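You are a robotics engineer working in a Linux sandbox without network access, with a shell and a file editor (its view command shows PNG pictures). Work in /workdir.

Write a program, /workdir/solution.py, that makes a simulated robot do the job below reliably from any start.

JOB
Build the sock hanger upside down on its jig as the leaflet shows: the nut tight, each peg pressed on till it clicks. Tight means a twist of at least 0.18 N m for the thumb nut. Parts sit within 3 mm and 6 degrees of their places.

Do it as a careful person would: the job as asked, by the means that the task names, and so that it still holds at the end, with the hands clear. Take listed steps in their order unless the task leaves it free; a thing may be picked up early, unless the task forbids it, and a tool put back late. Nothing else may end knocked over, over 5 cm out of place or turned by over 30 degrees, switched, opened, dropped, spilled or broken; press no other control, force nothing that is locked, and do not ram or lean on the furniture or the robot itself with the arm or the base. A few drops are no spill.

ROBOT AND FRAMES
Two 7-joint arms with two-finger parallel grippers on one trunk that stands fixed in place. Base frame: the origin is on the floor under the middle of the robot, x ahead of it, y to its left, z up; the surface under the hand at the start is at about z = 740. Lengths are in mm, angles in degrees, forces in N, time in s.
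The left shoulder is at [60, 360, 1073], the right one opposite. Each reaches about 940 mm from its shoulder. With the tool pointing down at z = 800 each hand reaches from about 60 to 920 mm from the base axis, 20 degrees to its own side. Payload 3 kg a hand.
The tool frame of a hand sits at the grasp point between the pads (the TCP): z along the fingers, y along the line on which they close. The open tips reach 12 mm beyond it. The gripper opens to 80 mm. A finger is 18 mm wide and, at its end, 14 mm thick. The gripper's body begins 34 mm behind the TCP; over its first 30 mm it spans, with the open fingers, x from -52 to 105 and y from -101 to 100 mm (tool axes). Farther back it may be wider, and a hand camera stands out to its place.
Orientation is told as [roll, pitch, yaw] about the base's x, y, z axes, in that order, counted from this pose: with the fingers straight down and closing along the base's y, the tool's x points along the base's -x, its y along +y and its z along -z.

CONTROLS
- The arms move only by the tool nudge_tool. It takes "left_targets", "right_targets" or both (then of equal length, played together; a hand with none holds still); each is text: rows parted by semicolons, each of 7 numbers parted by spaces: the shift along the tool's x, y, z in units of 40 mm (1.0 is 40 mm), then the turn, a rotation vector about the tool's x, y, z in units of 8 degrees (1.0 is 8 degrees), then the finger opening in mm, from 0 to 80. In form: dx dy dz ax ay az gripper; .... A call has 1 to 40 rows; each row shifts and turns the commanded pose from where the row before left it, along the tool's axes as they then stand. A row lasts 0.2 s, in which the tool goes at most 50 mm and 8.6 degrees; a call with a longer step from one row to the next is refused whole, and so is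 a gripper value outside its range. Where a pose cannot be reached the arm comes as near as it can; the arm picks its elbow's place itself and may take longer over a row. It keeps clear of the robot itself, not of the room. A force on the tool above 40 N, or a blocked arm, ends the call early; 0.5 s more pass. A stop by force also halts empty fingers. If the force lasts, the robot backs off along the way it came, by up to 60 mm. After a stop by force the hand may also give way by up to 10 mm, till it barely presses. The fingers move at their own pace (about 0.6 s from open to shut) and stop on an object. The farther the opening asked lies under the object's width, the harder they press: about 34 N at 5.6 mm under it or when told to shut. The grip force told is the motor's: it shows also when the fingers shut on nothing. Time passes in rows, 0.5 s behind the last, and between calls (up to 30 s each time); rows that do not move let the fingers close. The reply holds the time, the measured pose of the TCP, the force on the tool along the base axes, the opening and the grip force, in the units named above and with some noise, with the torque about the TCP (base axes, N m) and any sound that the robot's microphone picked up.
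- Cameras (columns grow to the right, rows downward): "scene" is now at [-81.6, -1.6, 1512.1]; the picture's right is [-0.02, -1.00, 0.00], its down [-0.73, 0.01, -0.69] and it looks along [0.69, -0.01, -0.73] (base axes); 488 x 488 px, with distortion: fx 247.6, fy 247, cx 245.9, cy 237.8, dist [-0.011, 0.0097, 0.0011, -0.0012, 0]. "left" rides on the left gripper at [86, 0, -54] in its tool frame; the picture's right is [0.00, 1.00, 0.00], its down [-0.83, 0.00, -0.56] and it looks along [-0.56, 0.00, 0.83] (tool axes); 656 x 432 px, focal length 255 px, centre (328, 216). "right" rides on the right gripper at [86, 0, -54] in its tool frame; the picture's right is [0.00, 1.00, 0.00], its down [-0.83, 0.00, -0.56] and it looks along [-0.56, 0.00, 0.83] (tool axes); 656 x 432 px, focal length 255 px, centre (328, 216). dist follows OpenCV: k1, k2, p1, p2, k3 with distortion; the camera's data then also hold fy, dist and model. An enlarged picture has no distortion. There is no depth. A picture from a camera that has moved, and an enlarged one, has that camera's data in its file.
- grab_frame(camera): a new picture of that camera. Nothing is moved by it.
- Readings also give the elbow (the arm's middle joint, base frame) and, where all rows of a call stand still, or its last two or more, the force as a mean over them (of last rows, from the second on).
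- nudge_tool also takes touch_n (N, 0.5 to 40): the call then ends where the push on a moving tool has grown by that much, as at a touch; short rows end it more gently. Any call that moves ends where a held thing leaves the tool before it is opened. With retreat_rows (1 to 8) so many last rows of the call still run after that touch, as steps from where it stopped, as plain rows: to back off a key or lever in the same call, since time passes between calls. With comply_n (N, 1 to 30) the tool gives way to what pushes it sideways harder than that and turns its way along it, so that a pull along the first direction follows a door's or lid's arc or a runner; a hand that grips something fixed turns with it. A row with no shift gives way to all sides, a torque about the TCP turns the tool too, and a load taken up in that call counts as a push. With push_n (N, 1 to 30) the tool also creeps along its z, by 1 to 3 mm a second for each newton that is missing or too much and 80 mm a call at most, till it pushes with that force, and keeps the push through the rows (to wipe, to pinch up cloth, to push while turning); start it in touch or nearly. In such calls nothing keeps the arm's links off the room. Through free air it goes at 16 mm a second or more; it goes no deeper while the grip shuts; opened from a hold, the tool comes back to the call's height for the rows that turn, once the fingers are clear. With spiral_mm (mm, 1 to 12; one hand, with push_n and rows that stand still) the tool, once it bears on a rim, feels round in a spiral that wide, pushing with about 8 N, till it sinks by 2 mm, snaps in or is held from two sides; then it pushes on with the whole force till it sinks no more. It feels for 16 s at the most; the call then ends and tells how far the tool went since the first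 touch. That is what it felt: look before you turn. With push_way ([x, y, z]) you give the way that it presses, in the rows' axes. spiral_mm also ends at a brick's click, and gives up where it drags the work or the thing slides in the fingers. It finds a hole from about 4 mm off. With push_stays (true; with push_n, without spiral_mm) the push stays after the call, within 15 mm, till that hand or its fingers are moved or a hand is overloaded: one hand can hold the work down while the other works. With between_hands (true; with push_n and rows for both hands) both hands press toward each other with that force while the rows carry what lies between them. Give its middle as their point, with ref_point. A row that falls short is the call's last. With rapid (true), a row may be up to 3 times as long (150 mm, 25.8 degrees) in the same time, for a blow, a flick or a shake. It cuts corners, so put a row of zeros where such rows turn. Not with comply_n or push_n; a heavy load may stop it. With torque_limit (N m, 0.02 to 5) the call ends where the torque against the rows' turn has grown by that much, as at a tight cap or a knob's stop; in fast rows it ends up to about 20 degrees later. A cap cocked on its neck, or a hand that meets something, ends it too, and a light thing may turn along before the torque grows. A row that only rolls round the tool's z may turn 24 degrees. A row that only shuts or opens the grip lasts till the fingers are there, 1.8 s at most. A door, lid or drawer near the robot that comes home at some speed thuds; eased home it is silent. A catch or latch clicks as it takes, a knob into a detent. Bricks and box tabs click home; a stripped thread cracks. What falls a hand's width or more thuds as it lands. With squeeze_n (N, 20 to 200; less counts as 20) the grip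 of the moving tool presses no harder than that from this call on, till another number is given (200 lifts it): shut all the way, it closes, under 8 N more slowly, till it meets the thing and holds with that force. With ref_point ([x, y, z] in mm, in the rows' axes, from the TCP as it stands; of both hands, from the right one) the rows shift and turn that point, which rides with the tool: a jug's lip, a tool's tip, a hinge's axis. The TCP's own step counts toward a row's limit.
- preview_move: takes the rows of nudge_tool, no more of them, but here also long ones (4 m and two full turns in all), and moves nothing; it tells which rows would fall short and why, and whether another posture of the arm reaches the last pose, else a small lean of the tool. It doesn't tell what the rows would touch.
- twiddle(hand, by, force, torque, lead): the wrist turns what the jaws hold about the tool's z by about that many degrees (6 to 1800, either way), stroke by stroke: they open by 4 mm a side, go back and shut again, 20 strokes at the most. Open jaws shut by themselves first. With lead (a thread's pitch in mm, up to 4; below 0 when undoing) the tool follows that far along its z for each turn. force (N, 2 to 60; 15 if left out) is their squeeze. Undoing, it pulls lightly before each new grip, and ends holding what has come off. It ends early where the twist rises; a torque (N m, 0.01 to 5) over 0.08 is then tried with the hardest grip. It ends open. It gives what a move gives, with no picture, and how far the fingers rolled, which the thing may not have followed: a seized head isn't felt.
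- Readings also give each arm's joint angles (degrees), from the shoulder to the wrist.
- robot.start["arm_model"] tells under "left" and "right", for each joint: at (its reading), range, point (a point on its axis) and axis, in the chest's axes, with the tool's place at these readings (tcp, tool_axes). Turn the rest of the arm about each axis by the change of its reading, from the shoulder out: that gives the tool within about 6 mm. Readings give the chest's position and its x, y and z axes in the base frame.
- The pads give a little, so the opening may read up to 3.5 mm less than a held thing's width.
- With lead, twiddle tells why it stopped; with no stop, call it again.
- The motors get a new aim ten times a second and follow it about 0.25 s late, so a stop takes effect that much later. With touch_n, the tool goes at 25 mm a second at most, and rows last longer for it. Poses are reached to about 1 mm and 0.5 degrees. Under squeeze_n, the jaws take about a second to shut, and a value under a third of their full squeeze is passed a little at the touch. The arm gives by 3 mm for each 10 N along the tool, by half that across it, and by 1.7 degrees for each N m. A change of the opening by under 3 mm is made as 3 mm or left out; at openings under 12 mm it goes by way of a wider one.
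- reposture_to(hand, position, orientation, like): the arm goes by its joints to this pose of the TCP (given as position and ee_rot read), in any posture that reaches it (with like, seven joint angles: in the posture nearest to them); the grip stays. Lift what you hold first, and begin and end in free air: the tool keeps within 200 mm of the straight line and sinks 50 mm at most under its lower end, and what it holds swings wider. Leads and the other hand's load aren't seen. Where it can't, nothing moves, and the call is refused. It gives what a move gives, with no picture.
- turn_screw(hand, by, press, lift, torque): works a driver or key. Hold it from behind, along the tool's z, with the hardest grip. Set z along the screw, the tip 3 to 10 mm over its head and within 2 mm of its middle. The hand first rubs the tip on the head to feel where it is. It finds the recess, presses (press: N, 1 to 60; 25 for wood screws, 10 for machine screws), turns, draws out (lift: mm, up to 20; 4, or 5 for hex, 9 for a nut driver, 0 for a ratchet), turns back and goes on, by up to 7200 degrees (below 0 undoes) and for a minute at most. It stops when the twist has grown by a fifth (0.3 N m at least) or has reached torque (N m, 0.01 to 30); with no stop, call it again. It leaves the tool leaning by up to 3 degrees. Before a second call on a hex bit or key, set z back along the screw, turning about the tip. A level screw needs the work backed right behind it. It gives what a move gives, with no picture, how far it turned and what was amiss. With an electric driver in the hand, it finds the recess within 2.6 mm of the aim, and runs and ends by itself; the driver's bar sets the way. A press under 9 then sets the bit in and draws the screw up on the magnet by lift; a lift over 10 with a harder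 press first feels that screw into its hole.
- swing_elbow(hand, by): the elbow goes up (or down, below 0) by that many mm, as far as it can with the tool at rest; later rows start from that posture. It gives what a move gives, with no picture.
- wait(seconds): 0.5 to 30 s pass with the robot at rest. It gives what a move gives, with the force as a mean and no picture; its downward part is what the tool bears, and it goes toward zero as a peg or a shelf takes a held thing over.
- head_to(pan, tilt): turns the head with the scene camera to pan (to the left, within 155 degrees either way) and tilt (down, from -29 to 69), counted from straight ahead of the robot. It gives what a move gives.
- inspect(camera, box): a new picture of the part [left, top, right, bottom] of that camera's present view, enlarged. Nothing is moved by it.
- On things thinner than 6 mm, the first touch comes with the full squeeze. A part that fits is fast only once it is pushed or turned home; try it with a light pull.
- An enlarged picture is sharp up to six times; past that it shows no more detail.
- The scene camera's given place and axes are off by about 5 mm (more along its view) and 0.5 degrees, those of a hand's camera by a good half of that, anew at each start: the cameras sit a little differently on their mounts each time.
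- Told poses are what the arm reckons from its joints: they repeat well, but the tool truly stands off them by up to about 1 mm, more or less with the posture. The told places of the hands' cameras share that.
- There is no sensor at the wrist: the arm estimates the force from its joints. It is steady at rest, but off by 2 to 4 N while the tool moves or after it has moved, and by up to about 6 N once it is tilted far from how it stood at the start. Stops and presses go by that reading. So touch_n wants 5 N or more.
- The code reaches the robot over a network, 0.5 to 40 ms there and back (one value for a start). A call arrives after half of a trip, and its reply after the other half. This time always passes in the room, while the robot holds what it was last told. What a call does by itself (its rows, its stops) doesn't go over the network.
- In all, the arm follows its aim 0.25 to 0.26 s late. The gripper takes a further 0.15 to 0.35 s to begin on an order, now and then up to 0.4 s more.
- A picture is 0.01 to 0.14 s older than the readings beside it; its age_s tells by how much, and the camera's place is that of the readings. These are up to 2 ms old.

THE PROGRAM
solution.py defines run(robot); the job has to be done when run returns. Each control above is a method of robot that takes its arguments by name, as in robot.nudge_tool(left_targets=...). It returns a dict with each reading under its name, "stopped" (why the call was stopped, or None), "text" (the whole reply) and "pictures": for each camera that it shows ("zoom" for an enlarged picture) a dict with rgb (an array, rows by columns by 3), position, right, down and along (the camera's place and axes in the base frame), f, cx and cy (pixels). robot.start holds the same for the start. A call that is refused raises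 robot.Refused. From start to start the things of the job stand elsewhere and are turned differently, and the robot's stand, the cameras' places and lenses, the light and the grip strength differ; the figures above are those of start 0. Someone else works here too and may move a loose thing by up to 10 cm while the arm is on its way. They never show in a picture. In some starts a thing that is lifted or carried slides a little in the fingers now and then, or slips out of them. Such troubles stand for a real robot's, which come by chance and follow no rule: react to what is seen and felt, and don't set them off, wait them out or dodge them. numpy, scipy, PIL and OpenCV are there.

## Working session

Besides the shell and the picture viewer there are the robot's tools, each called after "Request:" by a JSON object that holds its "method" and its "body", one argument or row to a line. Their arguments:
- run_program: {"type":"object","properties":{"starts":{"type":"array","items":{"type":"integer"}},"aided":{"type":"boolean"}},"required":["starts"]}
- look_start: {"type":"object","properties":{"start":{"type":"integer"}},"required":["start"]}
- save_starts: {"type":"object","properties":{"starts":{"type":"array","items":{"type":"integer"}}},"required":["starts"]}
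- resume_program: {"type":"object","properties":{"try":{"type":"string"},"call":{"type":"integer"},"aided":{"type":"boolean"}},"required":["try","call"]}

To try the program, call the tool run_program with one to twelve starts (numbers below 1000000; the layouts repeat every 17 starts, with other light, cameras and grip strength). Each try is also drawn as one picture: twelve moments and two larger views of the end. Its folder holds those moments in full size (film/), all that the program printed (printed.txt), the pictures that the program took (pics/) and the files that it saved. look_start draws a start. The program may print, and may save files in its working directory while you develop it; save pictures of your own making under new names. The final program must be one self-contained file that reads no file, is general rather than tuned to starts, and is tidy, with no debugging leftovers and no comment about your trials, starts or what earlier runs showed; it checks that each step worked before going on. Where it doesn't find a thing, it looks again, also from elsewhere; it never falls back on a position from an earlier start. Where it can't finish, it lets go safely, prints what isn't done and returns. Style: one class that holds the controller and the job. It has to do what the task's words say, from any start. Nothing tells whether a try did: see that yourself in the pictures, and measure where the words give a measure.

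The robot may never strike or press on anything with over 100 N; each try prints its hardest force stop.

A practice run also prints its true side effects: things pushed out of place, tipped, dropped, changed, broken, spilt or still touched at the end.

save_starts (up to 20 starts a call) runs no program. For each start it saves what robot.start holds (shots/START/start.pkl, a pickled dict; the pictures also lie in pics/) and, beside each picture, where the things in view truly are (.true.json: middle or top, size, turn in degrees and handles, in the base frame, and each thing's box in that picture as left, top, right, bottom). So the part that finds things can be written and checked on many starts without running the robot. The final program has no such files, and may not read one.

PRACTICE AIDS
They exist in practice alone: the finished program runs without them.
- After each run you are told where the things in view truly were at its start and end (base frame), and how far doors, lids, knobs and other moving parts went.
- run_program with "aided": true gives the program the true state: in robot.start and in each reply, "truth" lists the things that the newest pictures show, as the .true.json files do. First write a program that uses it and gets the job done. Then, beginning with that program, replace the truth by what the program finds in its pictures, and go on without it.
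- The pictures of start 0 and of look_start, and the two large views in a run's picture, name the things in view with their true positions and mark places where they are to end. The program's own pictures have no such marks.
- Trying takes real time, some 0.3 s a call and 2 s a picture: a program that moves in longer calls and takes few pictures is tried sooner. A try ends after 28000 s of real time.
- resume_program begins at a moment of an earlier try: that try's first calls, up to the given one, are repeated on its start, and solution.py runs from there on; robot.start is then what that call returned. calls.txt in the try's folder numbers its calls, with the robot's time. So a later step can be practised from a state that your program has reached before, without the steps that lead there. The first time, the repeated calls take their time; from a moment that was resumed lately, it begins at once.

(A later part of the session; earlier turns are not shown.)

```bash
cd /workdir; ls -la . src dev; cat src/mk.sh 2>/dev/null || cat mk.sh; cat src/a_head.py src/b_motion.py
```

```text
.:
total 96
drwxr-xr-x  9 agent agent  4096 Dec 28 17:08 .
drwxr-xr-x 22 root  root   4096 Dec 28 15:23 ..
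drwxr-xr-x  2 agent agent  4096 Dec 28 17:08 __pycache__
drwxr-xr-x  2 agent agent  4096 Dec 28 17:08 dev
drwxr-xr-x  2 agent agent  4096 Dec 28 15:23 pics
drwxr-xr-x 22 agent agent  4096 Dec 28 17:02 runs
drwxr-xr-x 23 agent agent  4096 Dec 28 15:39 shots
-rw-r--r--  1 agent agent 60136 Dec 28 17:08 solution.py
drwxr-xr-x  2 agent agent  4096 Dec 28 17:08 src
drwxr-xr-x  3 agent agent  4096 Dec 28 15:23 start0

dev:
total 64
drwxr-xr-x 2 agent agent 4096 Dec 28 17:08 .
drwxr-xr-x 9 agent agent 4096 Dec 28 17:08 ..
-rw-r--r-- 1 agent agent 1690 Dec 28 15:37 base.py
-rw-r--r-- 1 agent agent 6337 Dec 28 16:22 base2.py
-rw-r--r-- 1 agent agent  826 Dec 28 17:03 h.py
-rw-r--r-- 1 agent agent 1879 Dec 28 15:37 kin.py
-rw-r--r-- 1 agent agent  334 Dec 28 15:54 logsheet.py
-rw-r--r-- 1 agent agent  489 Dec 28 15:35 mont.py
-rw-r--r-- 1 agent agent  902 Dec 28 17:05 t_cal.py
-rw-r--r-- 1 agent agent 1370 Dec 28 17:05 t_cal2.py
-rw-r--r-- 1 agent agent 1914 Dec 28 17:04 t_find.py
-rw-r--r-- 1 agent agent 1767 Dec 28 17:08 t_plan.py
-rw-r--r-- 1 agent agent 8652 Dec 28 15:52 vis.py

src:
total 84
drwxr-xr-x 2 agent agent  4096 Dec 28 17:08 .
drwxr-xr-x 9 agent agent  4096 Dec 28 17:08 ..
-rw-r--r-- 1 agent agent  6697 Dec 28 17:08 a_head.py
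-rw-r--r-- 1 agent agent  6838 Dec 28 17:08 b_motion.py
-rw-r--r-- 1 agent agent  9806 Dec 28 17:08 c_camera.py
-rw-r--r-- 1 agent agent 11828 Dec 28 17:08 d_find.py
-rw-r--r-- 1 agent agent  6395 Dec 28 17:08 e_plan.py
-rw-r--r-- 1 agent agent 15564 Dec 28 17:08 f_job.py
-rwxr-xr-x 1 agent agent   247 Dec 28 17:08 mk.sh
-rw-r--r-- 1 agent agent   835 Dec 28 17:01 t_collect.py
-rw-r--r-- 1 agent agent  3008 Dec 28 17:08 t_dev.py
#!/bin/sh
cd /workdir/src; cat a_head.py b_motion.py c_camera.py d_find.py e_plan.py f_job.py > /workdir/solution.py
[ "$1" = final ] || cat t_dev.py >> /workdir/solution.py
python3 -m py_compile /workdir/solution.py && wc -l /workdir/solution.py
"""Builds the sock hanger upside down on its jig, in the order of the leaflet.

Parts are found by their colours and measured by fitting their edges in the hand cameras'
pictures. Poses are 4 x 4 matrices in the base frame; lengths are in mm, angles in degrees.
"""
from itertools import product
from types import SimpleNamespace

import cv2
import numpy as np
from numpy.linalg import inv, norm
from scipy.ndimage import gaussian_filter1d
from scipy.optimize import least_squares
from scipy.spatial import ConvexHull
from scipy.spatial.transform import Rotation

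TABLE = 740.0
HANDS = ('left', 'right')
PEGS = ('red', 'yellow', 'blue')
COLOURS = {'jig': 'wood', 'board': 'wood', 'hub': 'white', 'arm': 'teal', 'disc': 'white', 'nut': 'black',
           'red': 'red', 'yellow': 'yellow', 'blue': 'blue'}
FREE = (4, 4, 4, 6, 6, 6)  # leeway of a fit: three shifts and three turns
ENTRY = {'arm': 9.0, 'disc': 35.5, 'nut': 15.5, 'red': 9.0, 'yellow': 7.5, 'blue': 7.5}  # from first touch to seat
THREAD, PITCH, TORQUE = 8.0, 1.25, 0.28
DOWN = np.diag([-1.0, 1.0, -1.0, 1.0])


def at(x=0.0, y=0.0, z=0.0):
    pose = np.eye(4)
    pose[:3, 3] = x, y, z
    return pose


def offset(step):
    """The pose for a shift and a rotation vector, six numbers in all."""
    pose = at(*step[:3])
    pose[:3, :3] = cv2.Rodrigues(np.radians(np.array(step[3:], float)))[0]
    return pose


def turn(axis, angle):
    return offset([0, 0, 0] + [angle * (axis == name) for name in 'xyz'])


def spin(pose):
    return Rotation.from_matrix(pose[:3, :3]).as_rotvec(degrees=True)


def slant(pose):
    """The angle between a pose's z axis and the vertical."""
    return np.degrees(np.arccos(np.clip(pose[2, 2], -1, 1)))


def carry(pose, points):
    return np.asarray(points, float) @ pose[:3, :3].T + pose[:3, 3]


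def tool(x, y, z, side, lean=0.0):
    """A tool pose with the camera toward azimuth `side` and the fingers leaning that way."""
    return at(x, y, z) @ turn('z', side + 180) @ DOWN @ turn('y', lean)


def block(x0, x1, y0, y1, z0, z1):
    return np.array([[x, y, z] for x in (x0, x1) for y in (y0, y1) for z in (z0, z1)], float)


def lathe(*profile, x=0.0, y=0.0, sides=24):
    """Rings round a vertical axis, one for each (radius, height)."""
    a = np.arange(sides) * 2 * np.pi / sides
    return np.vstack([np.c_[x + r * np.cos(a), y + r * np.sin(a), np.full(sides, z)] for r, z in profile])


def shape(solids=(), holes=(), lines=(), pitch=1.2):
    """Convex solids with samples along their edges.

    A sample holds its place, the edge's direction, the normals of the two faces that meet
    there, and whether the edge is sharp; a blunt edge shows only on the outline.
    """
    edges, planes, up = [], [], np.array([0.0, 0.0, 1.0])
    for solid in solids:
        hull = ConvexHull(solid)
        normals = hull.equations[:, :3]
        planes.append(np.unique(hull.equations.round(5), axis=0))
        for i, (corners, neighbours) in enumerate(zip(hull.simplices, hull.neighbors)):
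            for k, j in enumerate(neighbours):
                flatness = normals[i] @ normals[j]
                if j > i and flatness < 0.99999:
                    edges.append((*solid[np.delete(corners, k)], normals[i], normals[j], flatness < 0.85))
    edges += [(a, b, up, up, True) for rim in holes for a, b in zip(rim, np.roll(rim, 1, 0))]
    edges += [(np.array(a), np.array(b), normal, normal, True) for a, b, normal in lines]
    samples = []
    for a, b, *faces in edges:
        count = max(1, round(norm(b - a) / pitch))
        samples += [np.hstack([a + (b - a) * (i + 0.5) / count, (b - a) / norm(b - a), *faces]) for i in range(count)]
    samples = np.array(samples)
    box = np.array([samples[:, :3].min(0), samples[:, :3].max(0)])
    return SimpleNamespace(solids=list(solids), planes=planes, edges=samples, box=box, middle=box.mean(0))


def hanger_shapes():
    """Every thing of the job in its own frame: z up as built, the origin under its middle."""
    quarters = [turn('z', angle) for angle in (0, 90, 180, 270)]
    wedge = np.array([[x, y, z] for x, y in ((8.65, 8.65), (26.8, 8.65), (20, 20), (8.65, 26.8)) for z in (0, 7.1)])
    pin = lathe((3, 0), (3, 8), (2, 9), x=19, sides=12)
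    bolt = lathe((4, 8.5), (4, 44), (2.8, 45.5))
    peg_body = np.array([[sx * half, sy * 5.7, z] for half, z in ((9.05, 12), (4.5, 55.7), (1, 57.4))
                         for sx in (-1, 1) for sy in (-1, 1)])
    peg = shape([lathe((6.5, 0), (6.5, 12)), peg_body])
    return {
        'jig': shape([block(-130, 130, -22, 22, 0, 8), block(-22, 22, -130, 130, 0, 8), block(-15, 15, -22, 22, 8, 72)]
                     + [carry(q, block(62, 126, -9, 9, 8, 75.5)) for q in quarters], pitch=3),
        'hub': shape([lathe((29, -3.5), (29, 0)), lathe((6.5, 0), (6.5, 8.5)), bolt]
                     + [carry(q, solid) for q in quarters for solid in (wedge, pin)]),
        'board': shape([block(-80, 80, -42, 42, 0, 10)], pitch=3),
        'arm': shape([block(-61, 61, -8, 8, 0, 10)]
                     + [lathe((2.45, 10), (2.45, 17.3), (1.8, 18), x=x, sides=12) for x in (5, 49)],
                     [lathe((3.55, 10), x=-50)]),
        'disc': shape([lathe((26.7, 0), (26.7, 3), sides=48), lathe((10, 3), (10, 12))], [lathe((4.6, 12))]),
        'nut': shape([lathe((14.6, 0), (14.6, 12), sides=36)], [lathe((4.9, 12))]),
        **{colour: peg for colour in PEGS},
    }


def resting_poses(kind):
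    """How a thing can lie on a level top, each with the turn after which it looks the same."""
    if kind in PEGS:
        return [(np.eye(4), 180), (at(z=6.5) @ turn('x', 90), 360), (at(z=10.25) @ turn('y', 96), 360)]
    return {
        'jig': [(np.eye(4), 90)],
        'board': [(np.eye(4), 180)],
        'arm': [(np.eye(4), 360), (at(z=8) @ turn('x', 90), 360), (at(z=8) @ turn('x', -90), 360)],
        'disc': [(np.eye(4), 1), (at(z=12) @ turn('x', 180), 1)],
        'nut': [(np.eye(4), 1), (at(z=14.6) @ turn('x', 90), 180)],
    }[kind]


def hand_boxes(opening):
    """Boxes round the fingers, body, camera and flange, as (low corner, high corner) in the tool frame."""
    gap = opening / 2
    boxes = [((-20, -100, -50), (20, 100, -34)), ((-32, -100, -100), (32, 100, -50)),
             ((-52, -16, -84), (-30, 16, -47)), ((70, -14, -72), (104, 14, -38)),
             ((20, -14, -100), (80, 14, -62)), ((-46, -46, -260), (46, 46, -100))]
    for x, near, far, z0, z1 in ((8.8, 0, 14.4, -6, 8), (5.5, 0, 14.4, 8, 12), (10, 5, 23, -18, -6),
                                 (11, 10, 34, -34, -18)):
        boxes += [((-x, gap + near, z0), (x, gap + far, z1)), ((-x, -gap - far, z0), (x, -gap - near, z1))]
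    return np.array(boxes, float)


class HangerBuilder:
    """Controls the two arms and their cameras, and does the job with them."""

    def __init__(self, robot):
        self.robot = robot
        self.state = robot.start
        self.arms = robot.start['arm_model']
        self.chest = np.array(robot.start['chest position'], float)
        self.shapes = hanger_shapes()
        self.opening = {hand: 80.0 for hand in HANDS}
        self.lens = {hand: robot.start['pictures'][hand] for hand in HANDS}
        self.mount = {hand: inv(self.tcp(hand)) @ self.camera_pose(self.lens[hand]) for hand in HANDS}
        self.parked = set()
        self.loose = []
        self.built = []
        self.jig = self.hub = self.held = None
        self.sounds = []

    # ---- kinematics

    def tcp(self, hand):
        pose = at(*self.state[hand + '_position'])
        pose[:3, :3] = Rotation.from_euler('xyz', self.state[hand + '_ee_rot'], degrees=True).as_matrix()
        return pose @ DOWN

    def shoulder(self, hand):
        return self.chest + self.arms[hand]['point'][0]

    def bearing(self, hand, point):
        x, y = np.array(point[:2]) - self.shoulder(hand)[:2]
        return np.degrees(np.arctan2(y, x))

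    def forward(self, hand, angles):
        arm, pose = self.arms[hand], at(*self.chest)
        for axis, point, zero, angle in zip(arm['axis'], arm['point'], arm['at'], angles):
            joint = offset([0, 0, 0, *np.array(axis) / norm(axis) * (angle - zero)])
            joint[:3, 3] = point - joint[:3, :3] @ point
            pose = pose @ joint
        end = at(*arm['tcp'])
        end[:3, :3] = Rotation.from_matrix(np.array(arm['tool_axes']).T).as_matrix()
        return pose @ end

    def stretch(self, hand, pose):
        """The reach to spare at a tool pose, the last joint's rough angle, and the wrist's place."""
        x, y, z = carry(inv(pose), self.shoulder(hand)) + [0, 0, 207]
        spare = 719.4 - np.hypot(z, np.hypot(x, y) - 88)
        roll = np.degrees(np.arctan2(-y, x)) * (1 if hand == 'right' else -1)
        wrist = carry(pose, [*88 * np.array([x, y]) / np.hypot(x, y), -207])
        return spare, (roll + 225) % 360 - 225, wrist

    def posture(self, hand, pose):
        """Joint angles for a tool pose with the elbow up, and by how much they miss it."""
        limits = np.array(self.arms[hand]['range'], float) + [4, -4]
        limits[3, 0] = 30
        heading = self.bearing(hand, pose[:3, 3]) * (1 if hand == 'right' else -1)
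        guess = np.clip([heading, 45, 0, 80, 0, 55, self.stretch(hand, pose)[1]], limits[:, 0] + 1, limits[:, 1] - 1)

        def error(angles):
            miss = inv(pose) @ self.forward(hand, angles)
            return np.r_[miss[:3, 3], 300 * cv2.Rodrigues(miss[:3, :3])[0].ravel(), 0.003 * angles[2]]

        result = least_squares(error, guess, bounds=limits.T, max_nfev=60)
        return result.x, norm(result.fun[:6])

    def within_reach(self, hand, pose):
        """The pose, drawn toward the shoulder as far as the arm's length asks."""
        back = -turn('z', self.bearing(hand, pose[:3, 3]))[:3, 0]
        for _ in range(200):
            if self.stretch(hand, pose)[0] > 4:
                break
            pose = at(*2 * back) @ pose
        return pose

    # ---- motion

    def move(self, hand, *poses, pace=45.0, rest=0, **options):
        """Take the tool along straight lines through the poses; tell whether a touch ended the move."""
        here, steps = self.tcp(hand), []
        for pose in poses:
            leg = inv(here) @ pose
            count = int(max(norm(leg[:3, 3]) / pace, norm(spin(leg)) / 8.2)) + 1
            for i in range(count):
                axes = offset([0, 0, 0, *spin(leg) * i / count])[:3, :3]
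                steps.append([*axes.T @ leg[:3, 3] / count / 40, *spin(leg) / count / 8])
            here = pose
        rows = [' '.join('%.5f' % value for value in [*step, self.opening[hand]]) for step in steps + [[0] * 6] * rest]
        for first in range(0, len(rows), 40):
            self.state = self.robot.nudge_tool(**{hand + '_targets': ';'.join(rows[first:first + 40])}, **options)
            self.sounds.append(str(self.state.get('heard', '')))
            stop = self.state['stopped'] or ''
            if self.held and ('left the tool' in stop or self.state[hand + '_grip_width'] < self.held.width - 5):
                kind, self.held = self.held.kind, None
                raise RuntimeError('the %s slipped out of the fingers' % self.title(kind))
            if any('out of reach' in key for key in self.state):
                raise RuntimeError('the %s arm fell short of a pose' % hand)
            if stop and not options:
                raise RuntimeError('the %s arm was stopped: %s' % (hand, stop))
            if stop:
                return True
        return False

    def grip(self, hand, opening):
        self.opening[hand] = opening
        self.move(hand, rest=1)
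        return self.state[hand + '_grip_width']

    def safe(self, hand, pose):
        """The pose, raised till the hand and its load pass over all that stands on the table."""
        points = self.corners(hand_boxes(80))
        if self.held:
            points = np.vstack([points, carry(self.held.in_hand, np.vstack(self.shapes[self.held.kind].solids))])
        top = max([TABLE + 121] + [self.cloud(thing)[:, 2].max() for thing in self.built + self.loose])
        return self.within_reach(hand, at(z=max(0, top + 22 - carry(pose, points)[:, 2].min())) @ pose)

    def travel(self, hand, goal, opening=None):
        """Go up, across on a path that suits the joints, and down to the goal."""
        for other in set(HANDS) - {hand} - self.parked:
            self.park(other)
        self.parked.discard(hand)
        start, end = self.safe(hand, self.tcp(hand)), self.safe(hand, goal)
        if start[2, 3] > self.tcp(hand)[2, 3] + 1:
            self.move(hand, start)
        if opening is not None:
            self.opening[hand] = opening
        first, last = np.array(self.state[hand + '_joint angles']), self.posture(hand, end)[0]
        count = int(np.abs(last - first).max() / 7) + 2
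        path = [self.safe(hand, self.forward(hand, first + (last - first) * i / count)) for i in range(1, count)]
        self.move(hand, *path, end)
        self.move(hand, goal, pace=30, rest=2)

    def park(self, hand):
        others, self.parked = self.parked, set(HANDS)
        self.travel(hand, tool(430, 430 if hand == 'left' else -430, 1050, 180), 80)
        self.parked = others | {hand}

    @staticmethod
    def corners(boxes):
        return np.vstack([block(*box.T.ravel()) for box in boxes])

    def cloud(self, thing):
        return carry(thing.pose, self.shapes[thing.kind].edges[::2, :3])

    @staticmethod
    def title(kind):
        return kind + ' peg' if kind in PEGS else kind
```

```bash
cd /workdir; cat src/c_camera.py src/d_find.py
```

```text
    # ---- pictures and edge fitting

    @staticmethod
    def camera_pose(picture):
        pose = at(*picture['position'])
        pose[:3, :3] = Rotation.from_matrix(np.c_[picture['right'], picture['down'], picture['along']]).as_matrix()
        return pose

    def view(self, hand, picture=None, pose=None):
        """A hand camera's view from a tool pose: that of a picture, or just its geometry."""
        pose = self.tcp(hand) if pose is None else pose
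        data = picture or self.lens[hand]
        return SimpleNamespace(
            pose=pose @ self.mount[hand], f=data['f'], centre=np.array([data['cx'], data['cy']]) - 0.5,
            size=np.array(data['rgb'].shape[1::-1]), fingers=[(self.fingers(self.state[hand + '_grip_width']), pose)],
            image=picture and cv2.GaussianBlur(picture['rgb'].astype(np.float32), (0, 0), 0.7))

    @staticmethod
    def fingers(width):
        """The two fingers, a little enlarged, as things that hide what lies behind them."""
        pad = block(-9.8, 9.8, -0.5, 15.5, -6.5, 12.5)
        shank = np.vstack([block(-10, 10, 4, 16, -7, -6), block(-15, 15, 18, 42, -46, -45)])
        return shape([(solid + [0, width / 2, 0]) * [1, side, 1] for solid in (pad, shank) for side in (1, -1)], pitch=99)

    def photo(self, hand, points=None, least=0.22):
        """A new view of the hand's camera, enlarged on the points if there are any."""
        if points is None:
            return self.view(hand, self.robot.grab_frame(camera=hand)['pictures'][hand])
        whole = self.view(hand)
        pixels = self.project(whole, points).clip(0, whole.size)
        half = whole.size / 2 * np.clip(((np.ptp(pixels, axis=0) + 36) / whole.size).max(), least, 1)
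        middle = np.clip((pixels.min(0) + pixels.max(0)) / 2, half, whole.size - half)
        box = [int(value) for value in (*(middle - half), *(middle + half))]
        return self.view(hand, self.robot.inspect(camera=hand, box=box)['pictures']['zoom'])

    def calibrate(self, hand):
        """Correct where the camera sits on the hand from the edges of the wide open pads."""
        gap, lines = self.state[hand + '_grip_width'] / 2, []
        for side in (1, -1):
            lines += [((8.8, side * (gap + 9.6), -4.5), (8.8, side * (gap + 9.6), 6), (1, 0, 0)),
                      ((8.8, side * (gap + 2.5), 9.55), (8.8, side * (gap + 8), 9.55), (1, 0, 0)),
                      ((-8.8, side * (gap + 3), -5.7), (-8.8, side * (gap + 8.5), -5.7), (0, 0, -1))]
        to_camera = inv(self.mount[hand])
        pads = shape(lines=[(*carry(to_camera, ends), to_camera[:3, :3] @ normal) for *ends, normal in lines], pitch=0.3)
        views = [self.photo(hand, carry(self.tcp(hand), [[0, side * (gap + 4), 3]])) for side in (1, -1)]
        error = np.eye(4)
        for search, brighter in ((7, 40), (1, 255)):
            dimmed = [SimpleNamespace(**{**vars(view), 'pose': np.eye(4), 'image': np.minimum(
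                view.image, np.percentile(view.image, 6, axis=(0, 1)).astype(np.float32) + brighter)}) for view in views]
            error, share = self.fit(dimmed, pads, error, (2, 2, 2, 0.2, 0.2, 0.2), search)
        if share > 0.85:
            self.mount[hand] = self.mount[hand] @ inv(error)
        return share > 0.85

    @staticmethod
    def project(view, points):
        points = carry(inv(view.pose), points)
        return view.centre + view.f * points[..., :2] / np.maximum(points[..., 2:], 1)

    @staticmethod
    def ground(view, pixels, height):
        """Where the rays through these pixels meet a level plane."""
        flat = (np.asarray(pixels, float) - view.centre) / view.f
        rays = np.concatenate([flat, np.ones_like(flat[..., :1])], -1) @ view.pose[:3, :3].T
        return view.pose[:3, 3] + rays * (height - view.pose[2, 3]) / np.minimum(rays[..., 2:], -1e-3)

    @staticmethod
    def behind(points, eye, form):
        """Which points the solids of a shape hide from the eye, all in the shape's frame."""
        distance = norm(eye - points, axis=1)
        rays, hidden = (eye - points) / distance[:, None], np.zeros(len(points), bool)
        for planes in form.planes:
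            rate = rays @ planes[:, :3].T
            crossing = -(points @ planes[:, :3].T + planes[:, 3] + 0.02) / np.where(abs(rate) < 1e-9, 1e-9, rate)
            enter = np.where(rate < 0, crossing, 0.05).max(1).clip(0.05)
            hidden |= enter < np.minimum(np.where(rate >= 0, crossing, np.inf).min(1), distance)
        return hidden

    def visible(self, view, form, pose, screens=()):
        """The edge samples of a shape that the view should show; screens are (shape, pose) of other things."""
        edges = form.edges
        sight = carry(inv(pose), view.pose[:3, 3]) - edges[:, :3]
        one, other = (sight * edges[:, 6:9]).sum(1) > 0, (sight * edges[:, 9:12]).sum(1) > 0
        pixels = self.project(view, carry(pose, edges[:, :3]))
        framed = ((pixels > 4) & (pixels < view.size - 5)).all(1)
        edges = edges[framed & np.where(edges[:, 12] > 0, one | other, one != other)]
        for screen, place in [(form, pose), *screens]:
            points = carry(inv(place) @ pose, edges[:, :3])
            edges = edges[~self.behind(points, carry(inv(place), view.pose[:3, 3]), screen)]
        return edges

    def across(self, view, edges, pose):
        """The pixels of edge samples and the directions across the edges there."""
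        pixels = self.project(view, carry(pose, edges[:, :3]))
        along = self.project(view, carry(pose, edges[:, :3] + 0.1 * edges[:, 3:6])) - pixels
        return pixels, along[:, ::-1] * [1, -1] / (norm(along, axis=1, keepdims=True) + 1e-9)

    @staticmethod
    def sample(image, pixels):
        pixels = pixels.astype(np.float32)
        return cv2.remap(image, pixels[..., 0], pixels[..., 1], cv2.INTER_LINEAR, borderMode=cv2.BORDER_REPLICATE)

    def best_shift(self, view, pixels, normals, reach):
        """Move all samples together onto the picture's edges."""
        step = max(1.0, reach / 20)
        image = cv2.GaussianBlur(view.image, (0, 0), 0.7 * step)
        line = np.arange(-int(reach / step), int(reach / step) + 1) * step
        shifts = np.stack(np.meshgrid(line, line), -1).reshape(-1, 2)
        few = slice(None, None, max(1, len(pixels) // 200))
        slope = sum(self.sample(cv2.Sobel(image, cv2.CV_32F, 1 - axis, axis) * step / 8, pixels[few, None] + shifts)
                    * normals[few, axis, None, None] for axis in (0, 1))
        score = np.sqrt(norm(slope, axis=2).clip(0, 40)).mean(0) * (1 - 0.15 * (shifts ** 2).sum(1) / reach ** 2)
        return pixels + shifts[score.argmax()], np.ones(len(pixels))

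    def nearest_edges(self, view, pixels, normals, reach):
        """Move each sample onto the strongest edge near it; also give the trust in that edge."""
        line = np.arange(-reach - 2, reach + 2.01, 0.5)
        grid = pixels[:, None] + normals[:, None] * line[:, None]
        profile = sum(self.sample(view.image, grid + aside * normals[:, None, ::-1] * [1, -1])
                      for aside in (-1.5, 0, 1.5)) / 3
        slope = 2 * norm(gaussian_filter1d(profile, 1.2, axis=1, order=1), axis=2)
        peaks = (slope[:, 1:-1] > slope[:, :-2]) & (slope[:, 1:-1] >= slope[:, 2:])
        score = peaks * np.sqrt(slope[:, 1:-1]) * np.exp(-(line[1:-1] / reach) ** 2)
        best = score.argmax(1) + 1
        before, peak, after = (slope[np.arange(len(pixels)), best + k] for k in (-1, 0, 1))
        distance = line[best] + (0.25 * (before - after) / np.minimum(before - 2 * peak + after, -1e-6)).clip(-0.5, 0.5)
        return pixels + normals * distance[:, None], np.clip((peak - 2) / 8, 0, 1) * (score.max(1) > 0)

    def fit(self, views, form, pose, leeway, search, screens=()):
        """Fit a shape's edges to pictures, starting up to `search` mm off.

        The leeway tells how freely the shape may shift and turn along its own axes. Returned are
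        the pose and the share of the visible edge samples that were found.
        """
        leeway, step = np.array(leeway, float) + 1e-6, np.zeros(6)
        for stage, distance in enumerate((search, 2.0, 1.2, 0.7, 0.5, 0.4)):
            now, matches = pose @ offset(step), []
            for view in views:
                edges = self.visible(view, form, now, screens)
                if len(edges) >= 10:
                    reach = max(2.0, distance * view.f / np.median(carry(inv(view.pose) @ now, edges[:, :3])[:, 2]))
                    pixels, normals = self.across(view, edges, now)
                    found, trust = (self.nearest_edges if stage else self.best_shift)(view, pixels, normals, reach)
                    tolerance = np.full(len(edges), max(0.6, reach / 4) if stage else 50.0)
                    matches.append((view, edges[:, :3], found, normals, trust, tolerance))
            if not matches:
                return pose, 0.0
            trust, tolerance = (np.concatenate([match[k] for match in matches]) for k in (4, 5))

            def misses(trial):
                return np.concatenate([((self.project(seen, carry(pose @ offset(trial), points)) - goal) * way).sum(1)
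                                       for seen, points, goal, way, *_ in matches])

            for _ in range(4):
                miss = misses(step)
                slopes = np.array([(misses(step + tiny) - miss) / 0.01 for tiny in np.eye(6) * 0.01]).T
                weights = trust / (1 + (miss / tolerance) ** 2) / (3.0 if stage else 30.0) ** 2
                step = step - np.linalg.solve(slopes.T @ (slopes * weights[:, None]) + np.diag(leeway ** -2),
                                              slopes.T @ (weights * miss) + step / leeway ** 2)
        return pose @ offset(step), np.mean(trust * (abs(miss) < 2 * tolerance))

    # ---- finding things

    def silhouette(self, view, things, grow=0, corner=(0, 0), size=None):
        """The pixels that these (shape, pose) pairs cover, in the picture or in a window of it."""
        canvas = np.zeros((view.size if size is None else size)[::-1], np.uint8)
        for form, pose in things:
            for solid in form.solids:
                pixels = (self.project(view, carry(pose, solid)) - corner).clip(-3000, 3000)
                cv2.fillConvexPoly(canvas, cv2.convexHull(np.int32(pixels.round())), 1)
        return cv2.dilate(canvas, np.ones((2 * grow + 1,) * 2, np.uint8)) > 0

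    def placed(self, things):
        return [(self.shapes[thing.kind], thing.pose) for thing in things]

    @staticmethod
    def colour_masks(view):
        """The pixels of each colour, with the grey table as the measure of the light."""
        pixels = view.image[::4, ::4].reshape(-1, 3)
        saturation = np.ptp(pixels, axis=1) / (pixels.max(1) + 1)
        grey = np.median(pixels[saturation <= min(0.25, np.median(saturation))], axis=0)
        hue, sat, value = cv2.split(cv2.cvtColor(view.image / grey, cv2.COLOR_RGB2HSV))
        around = cv2.medianBlur(np.uint8(value[::4, ::4].clip(0, 2.5) * 100), 35)
        level = value * 100 / np.maximum(cv2.resize(around, value.shape[::-1]), 1)
        lit = value > 0.25
        return {
            'teal': (hue > 150) & (hue < 200) & (sat > 0.35) & lit,
            'blue': (hue > 205) & (hue < 255) & (sat > 0.36) & lit,
            'red': ((hue < 14) | (hue > 340)) & (sat > 0.5) & lit,
            'yellow': (hue > 37) & (hue < 68) & (sat > 0.8 - 0.02 * (hue - 37).clip(0, 12)) & lit,
            'wood': (hue > 18) & (hue < 48) & (sat > 0.24) & (sat < 0.75),
            'white': (level > 1.17) & (sat < 0.2),
            'black': (level < 0.55) & (value < 0.5) & (sat < 0.35),
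        }

    def supports(self, view, pixel):
        """The heights of the tops that a thing seen at this pixel may lie on."""
        heights = [TABLE]
        for thing in self.loose + self.built:
            if thing.kind in ('board', 'jig'):
                top = self.cloud(thing)[:, 2].max()
                x, y, _ = abs(carry(inv(thing.pose), self.ground(view, pixel, top + 15)))
                if thing.kind == 'board' and x < 82 and y < 44:
                    heights = [top + 0.3]
                elif thing.kind == 'jig' and max(x, y) < 130 and min(x, y) < 40:
                    heights.append(top + 8)
        return heights

    def lay_over(self, view, kind, weights, pixel, rest, period, height):
        """The pose, lying in a given way near a pixel, whose silhouette gathers the most weight."""
        form = self.shapes[kind]
        middle = carry(rest, form.middle)
        spot = self.ground(view, pixel, height + middle[2])
        span = norm(form.edges[:, :3] - form.middle, axis=1).max()
        half = int(1.4 * span * view.f / (view.pose[2, 3] - spot[2])) + 4
        corner = np.int32(pixel) - half
        window = cv2.getRectSubPix(weights, (3 * half, 3 * half), tuple(corner + half - 0.5))
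        best = (-np.inf, None)
        for yaw in np.arange(0, period, np.clip(250 / span, 4, 12)):
            pose = at(*spot) @ turn('z', yaw) @ at(*-middle) @ rest
            stamp = self.silhouette(view, [(form, pose)], corner=corner, size=(2 * half, 2 * half))
            _, score, _, place = cv2.minMaxLoc(cv2.matchTemplate(window, np.float32(stamp), cv2.TM_CCORR))
            if score > best[0]:
                best = score, at(*self.ground(view, pixel + place - half / 2, spot[2]) - spot) @ pose
        return best

    def explain(self, wide, close, kind, blob, weights, screens):
        """How well a thing of this kind explains a blob, and in which pose."""
        form, pixel = self.shapes[kind], np.argwhere(blob).mean(0)[::-1]
        heights = [TABLE] if COLOURS[kind] == 'wood' else self.supports(wide, pixel)
        guesses = [self.lay_over(wide, kind, weights, pixel, *rest, height)
                   for rest in resting_poses(kind) for height in heights]
        most, best = max(score for score, _ in guesses), (0.0, None)
        for guess in [pose for score, pose in guesses if score >= 0.6 * most]:
            middle = carry(guess, form.middle)
            standing_peg = kind in PEGS and slant(guess) < 45
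            for yaw in range(0, 180, 20) if standing_peg else (0, 180) if kind in ('arm', *PEGS) else (0,):
                pose = at(*middle) @ turn('z', yaw) @ at(*-middle) @ guess
                pose, share = self.fit_lying(close, kind, pose, 5, screens)
                cover = self.silhouette(wide, [(form, pose)])
                near = blob & self.silhouette(wide, [(form, pose)], grow=12)
                overlap = (cover & blob).sum() / max(1, (cover & (weights != 0) | near).sum())
                quality = share * np.sqrt(overlap) * (1 if slant(pose) < 45 else 0.93)
                if quality > best[0] and (cover & blob).sum() > 0.4 * cover.sum():
                    best = quality, pose
        return best

    def fit_lying(self, view, kind, pose, search, screens):
        """Fit a thing that stays on its level top, whichever of its sides it lies on."""
        upward = abs(pose[2, :3]) > 0.8
        leeway = np.r_[np.where(upward, 0.4, 4), np.where(upward, 10, 0.3)]
        return self.fit([view], self.shapes[kind], pose, leeway, search, screens)

    def close_up(self, hand, wide, blob, close_ups):
        """An enlarged view of a blob; one that was taken already is used again."""
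        rim = cv2.dilate(np.uint8(blob), np.ones((11, 11), np.uint8))
        points = self.ground(wide, np.argwhere(rim)[:, ::-1], TABLE)
        for view in close_ups:
            pixels = self.project(view, points)
            if (pixels > 0).all() and (pixels < view.size).all():
                return view
        close_ups.append(self.photo(hand, points, least=0.3))
        return close_ups[-1]

    @staticmethod
    def below(view, point, slope):
        return norm((point - view.pose[:3, 3])[:2]) < slope * (view.pose[2, 3] - TABLE)

    def detect(self, hand, wide, kind, masks, close_ups):
        """The things of a kind that the view shows from above, apart from those known already."""
        colour, form = COLOURS[kind], self.shapes[kind]
        screens = wide.fingers + self.placed(self.built)
        hidden = self.silhouette(wide, screens, grow=3)
        known = self.placed(thing for thing in self.built + self.loose if thing.kind == kind)
        own = masks[colour] & ~self.silhouette(wide, known, grow=4)
        if colour in ('white', 'black', 'wood'):
            own &= ~hidden
        hidden |= np.any([masks[other] for other in ('teal', *PEGS)], axis=0)
        weights = np.float32(np.where(own, 1, np.where(hidden, 0, -1)))
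        weights[[0, -1]] = weights[:, [0, -1]] = 0
        own = cv2.morphologyEx(np.uint8(own), cv2.MORPH_OPEN, np.ones((3, 3), np.uint8))
        count, labels = cv2.connectedComponents(cv2.dilate(own, np.ones((13 if colour == 'wood' else 3,) * 2, np.uint8)))
        found = []
        for label in range(1, count):
            blob = (labels == label) & (own > 0)
            while blob.any() and not (blob[[1, -2]].any() or blob[:, [1, -2]].any()):
                spot = self.ground(wide, np.argwhere(blob).mean(0)[::-1], TABLE)
                size = blob.sum() / max(1, self.silhouette(wide, [(form, at(*spot))]).sum())
                reach = min(norm((spot - self.shoulder(side))[:2]) for side in HANDS)
                if not (self.below(wide, spot, 0.75) and reach < 960 and 0.35 < size < (8 if kind in PEGS else 3)):
                    break
                close = wide if colour == 'wood' else self.close_up(hand, wide, blob, close_ups)
                quality, pose = self.explain(wide, close, kind, blob, weights, screens)
                if quality < 0.4:
                    break
                found.append(SimpleNamespace(kind=kind, pose=pose, quality=quality))
                cover = self.silhouette(wide, [(form, pose)], grow=4)
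                blob, weights[cover] = blob & ~cover, 0
        return sorted(found, key=lambda thing: -thing.quality)

    def look_from_above(self, x, y):
        """Bring a hand's camera over a point, with the hand that is at work if it reaches there."""
        poses = {hand: at(x, y, TABLE + 215) @ turn('z', self.bearing(hand, (x, y))) @ tool(-47, 0, 0, 0, 30)
                 for hand in HANDS}
        hand = max(HANDS, key=lambda side: self.stretch(side, poses[side])[0] + 90 * (side not in self.parked))
        self.travel(hand, self.within_reach(hand, poses[hand]), 80)
        return hand, self.photo(hand)

    def survey(self, x, y):
        """Look down at a point and note anew the loose things that lie round it."""
        hand, wide = self.look_from_above(x, y)
        masks, close_ups = self.colour_masks(wide), []
        covered = self.silhouette(wide, wide.fingers, grow=12)
        for thing in list(self.loose):
            middle = carry(thing.pose, self.shapes[thing.kind].middle)
            column, row = np.int32(self.project(wide, middle).clip(0, wide.size - 1))
            if self.below(wide, middle, 0.6) and not covered[row, column]:
                self.forget(thing)
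        for kind in ('board', 'arm', 'disc', 'nut', *PEGS):
            wanted = self.count(kind) - sum(thing.kind == kind for thing in self.built)
            found = self.detect(hand, wide, kind, masks, close_ups) if wanted else []
            older = [thing for thing in self.loose if thing.kind == kind]
            for thing in (found + older)[wanted:]:
                self.forget(thing)
            self.loose += found[:wanted]

    def forget(self, thing):
        self.loose = [other for other in self.loose if other is not thing]

    @staticmethod
    def count(kind):
        return 4 if kind in ('arm', 'yellow', 'blue') else 1

    def stations(self):
        """Points that the cameras look down on to cover the table within the arms' reach."""
        return [(x, y * side) for x, y in ((740, 220), (640, 60), (860, 120), (640, 400), (860, 400), (700, 580))
                for side in (1, -1)]

    def search(self, kind):
        """Look over the table till every loose thing of a kind is known."""
        for x, y in sorted(self.stations(), key=lambda point: (point[1] > 0) == (kind in PEGS)):
            if sum(thing.kind == kind for thing in self.loose + self.built) >= self.count(kind):
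                break
            self.survey(x, y)
            boards = [thing for thing in self.loose if thing.kind == 'board']
            if kind in PEGS and boards and 50 < norm(boards[0].pose[:2, 3] - (x, y)) < 250:
                self.survey(*boards[0].pose[:2, 3])
        if not any(thing.kind == kind for thing in self.loose):
            raise RuntimeError('no %s was found' % self.title(kind))

    def find_jig(self):
        """Find the jig and the hub on it; the hub's frame has its y axis along the jig's slot."""
        for x, y in [(720, -10)] + self.stations():
            hand, wide = self.look_from_above(x, y)
            for jig in self.detect(hand, wide, 'jig', self.colour_masks(wide), []):
                jig.pose = max((jig.pose @ turn('z', angle) for angle in (0, 90, 180, 270)), key=lambda pose: pose[0, 0])
                hub = SimpleNamespace(kind='hub', pose=jig.pose @ at(z=75.5), parent=None)
                close = self.photo(hand, self.cloud(hub))
                hub.pose, share = self.fit([close], self.shapes['hub'], hub.pose, (3, 3, 0.5, 0.2, 0.2, 2), 4, close.fingers)
                if share > 0.4:
                    jig.parent = None
                    self.jig, self.hub, self.built = jig, hub, [jig, hub]
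                    return
        raise RuntimeError('the jig with its hub was not found')
```

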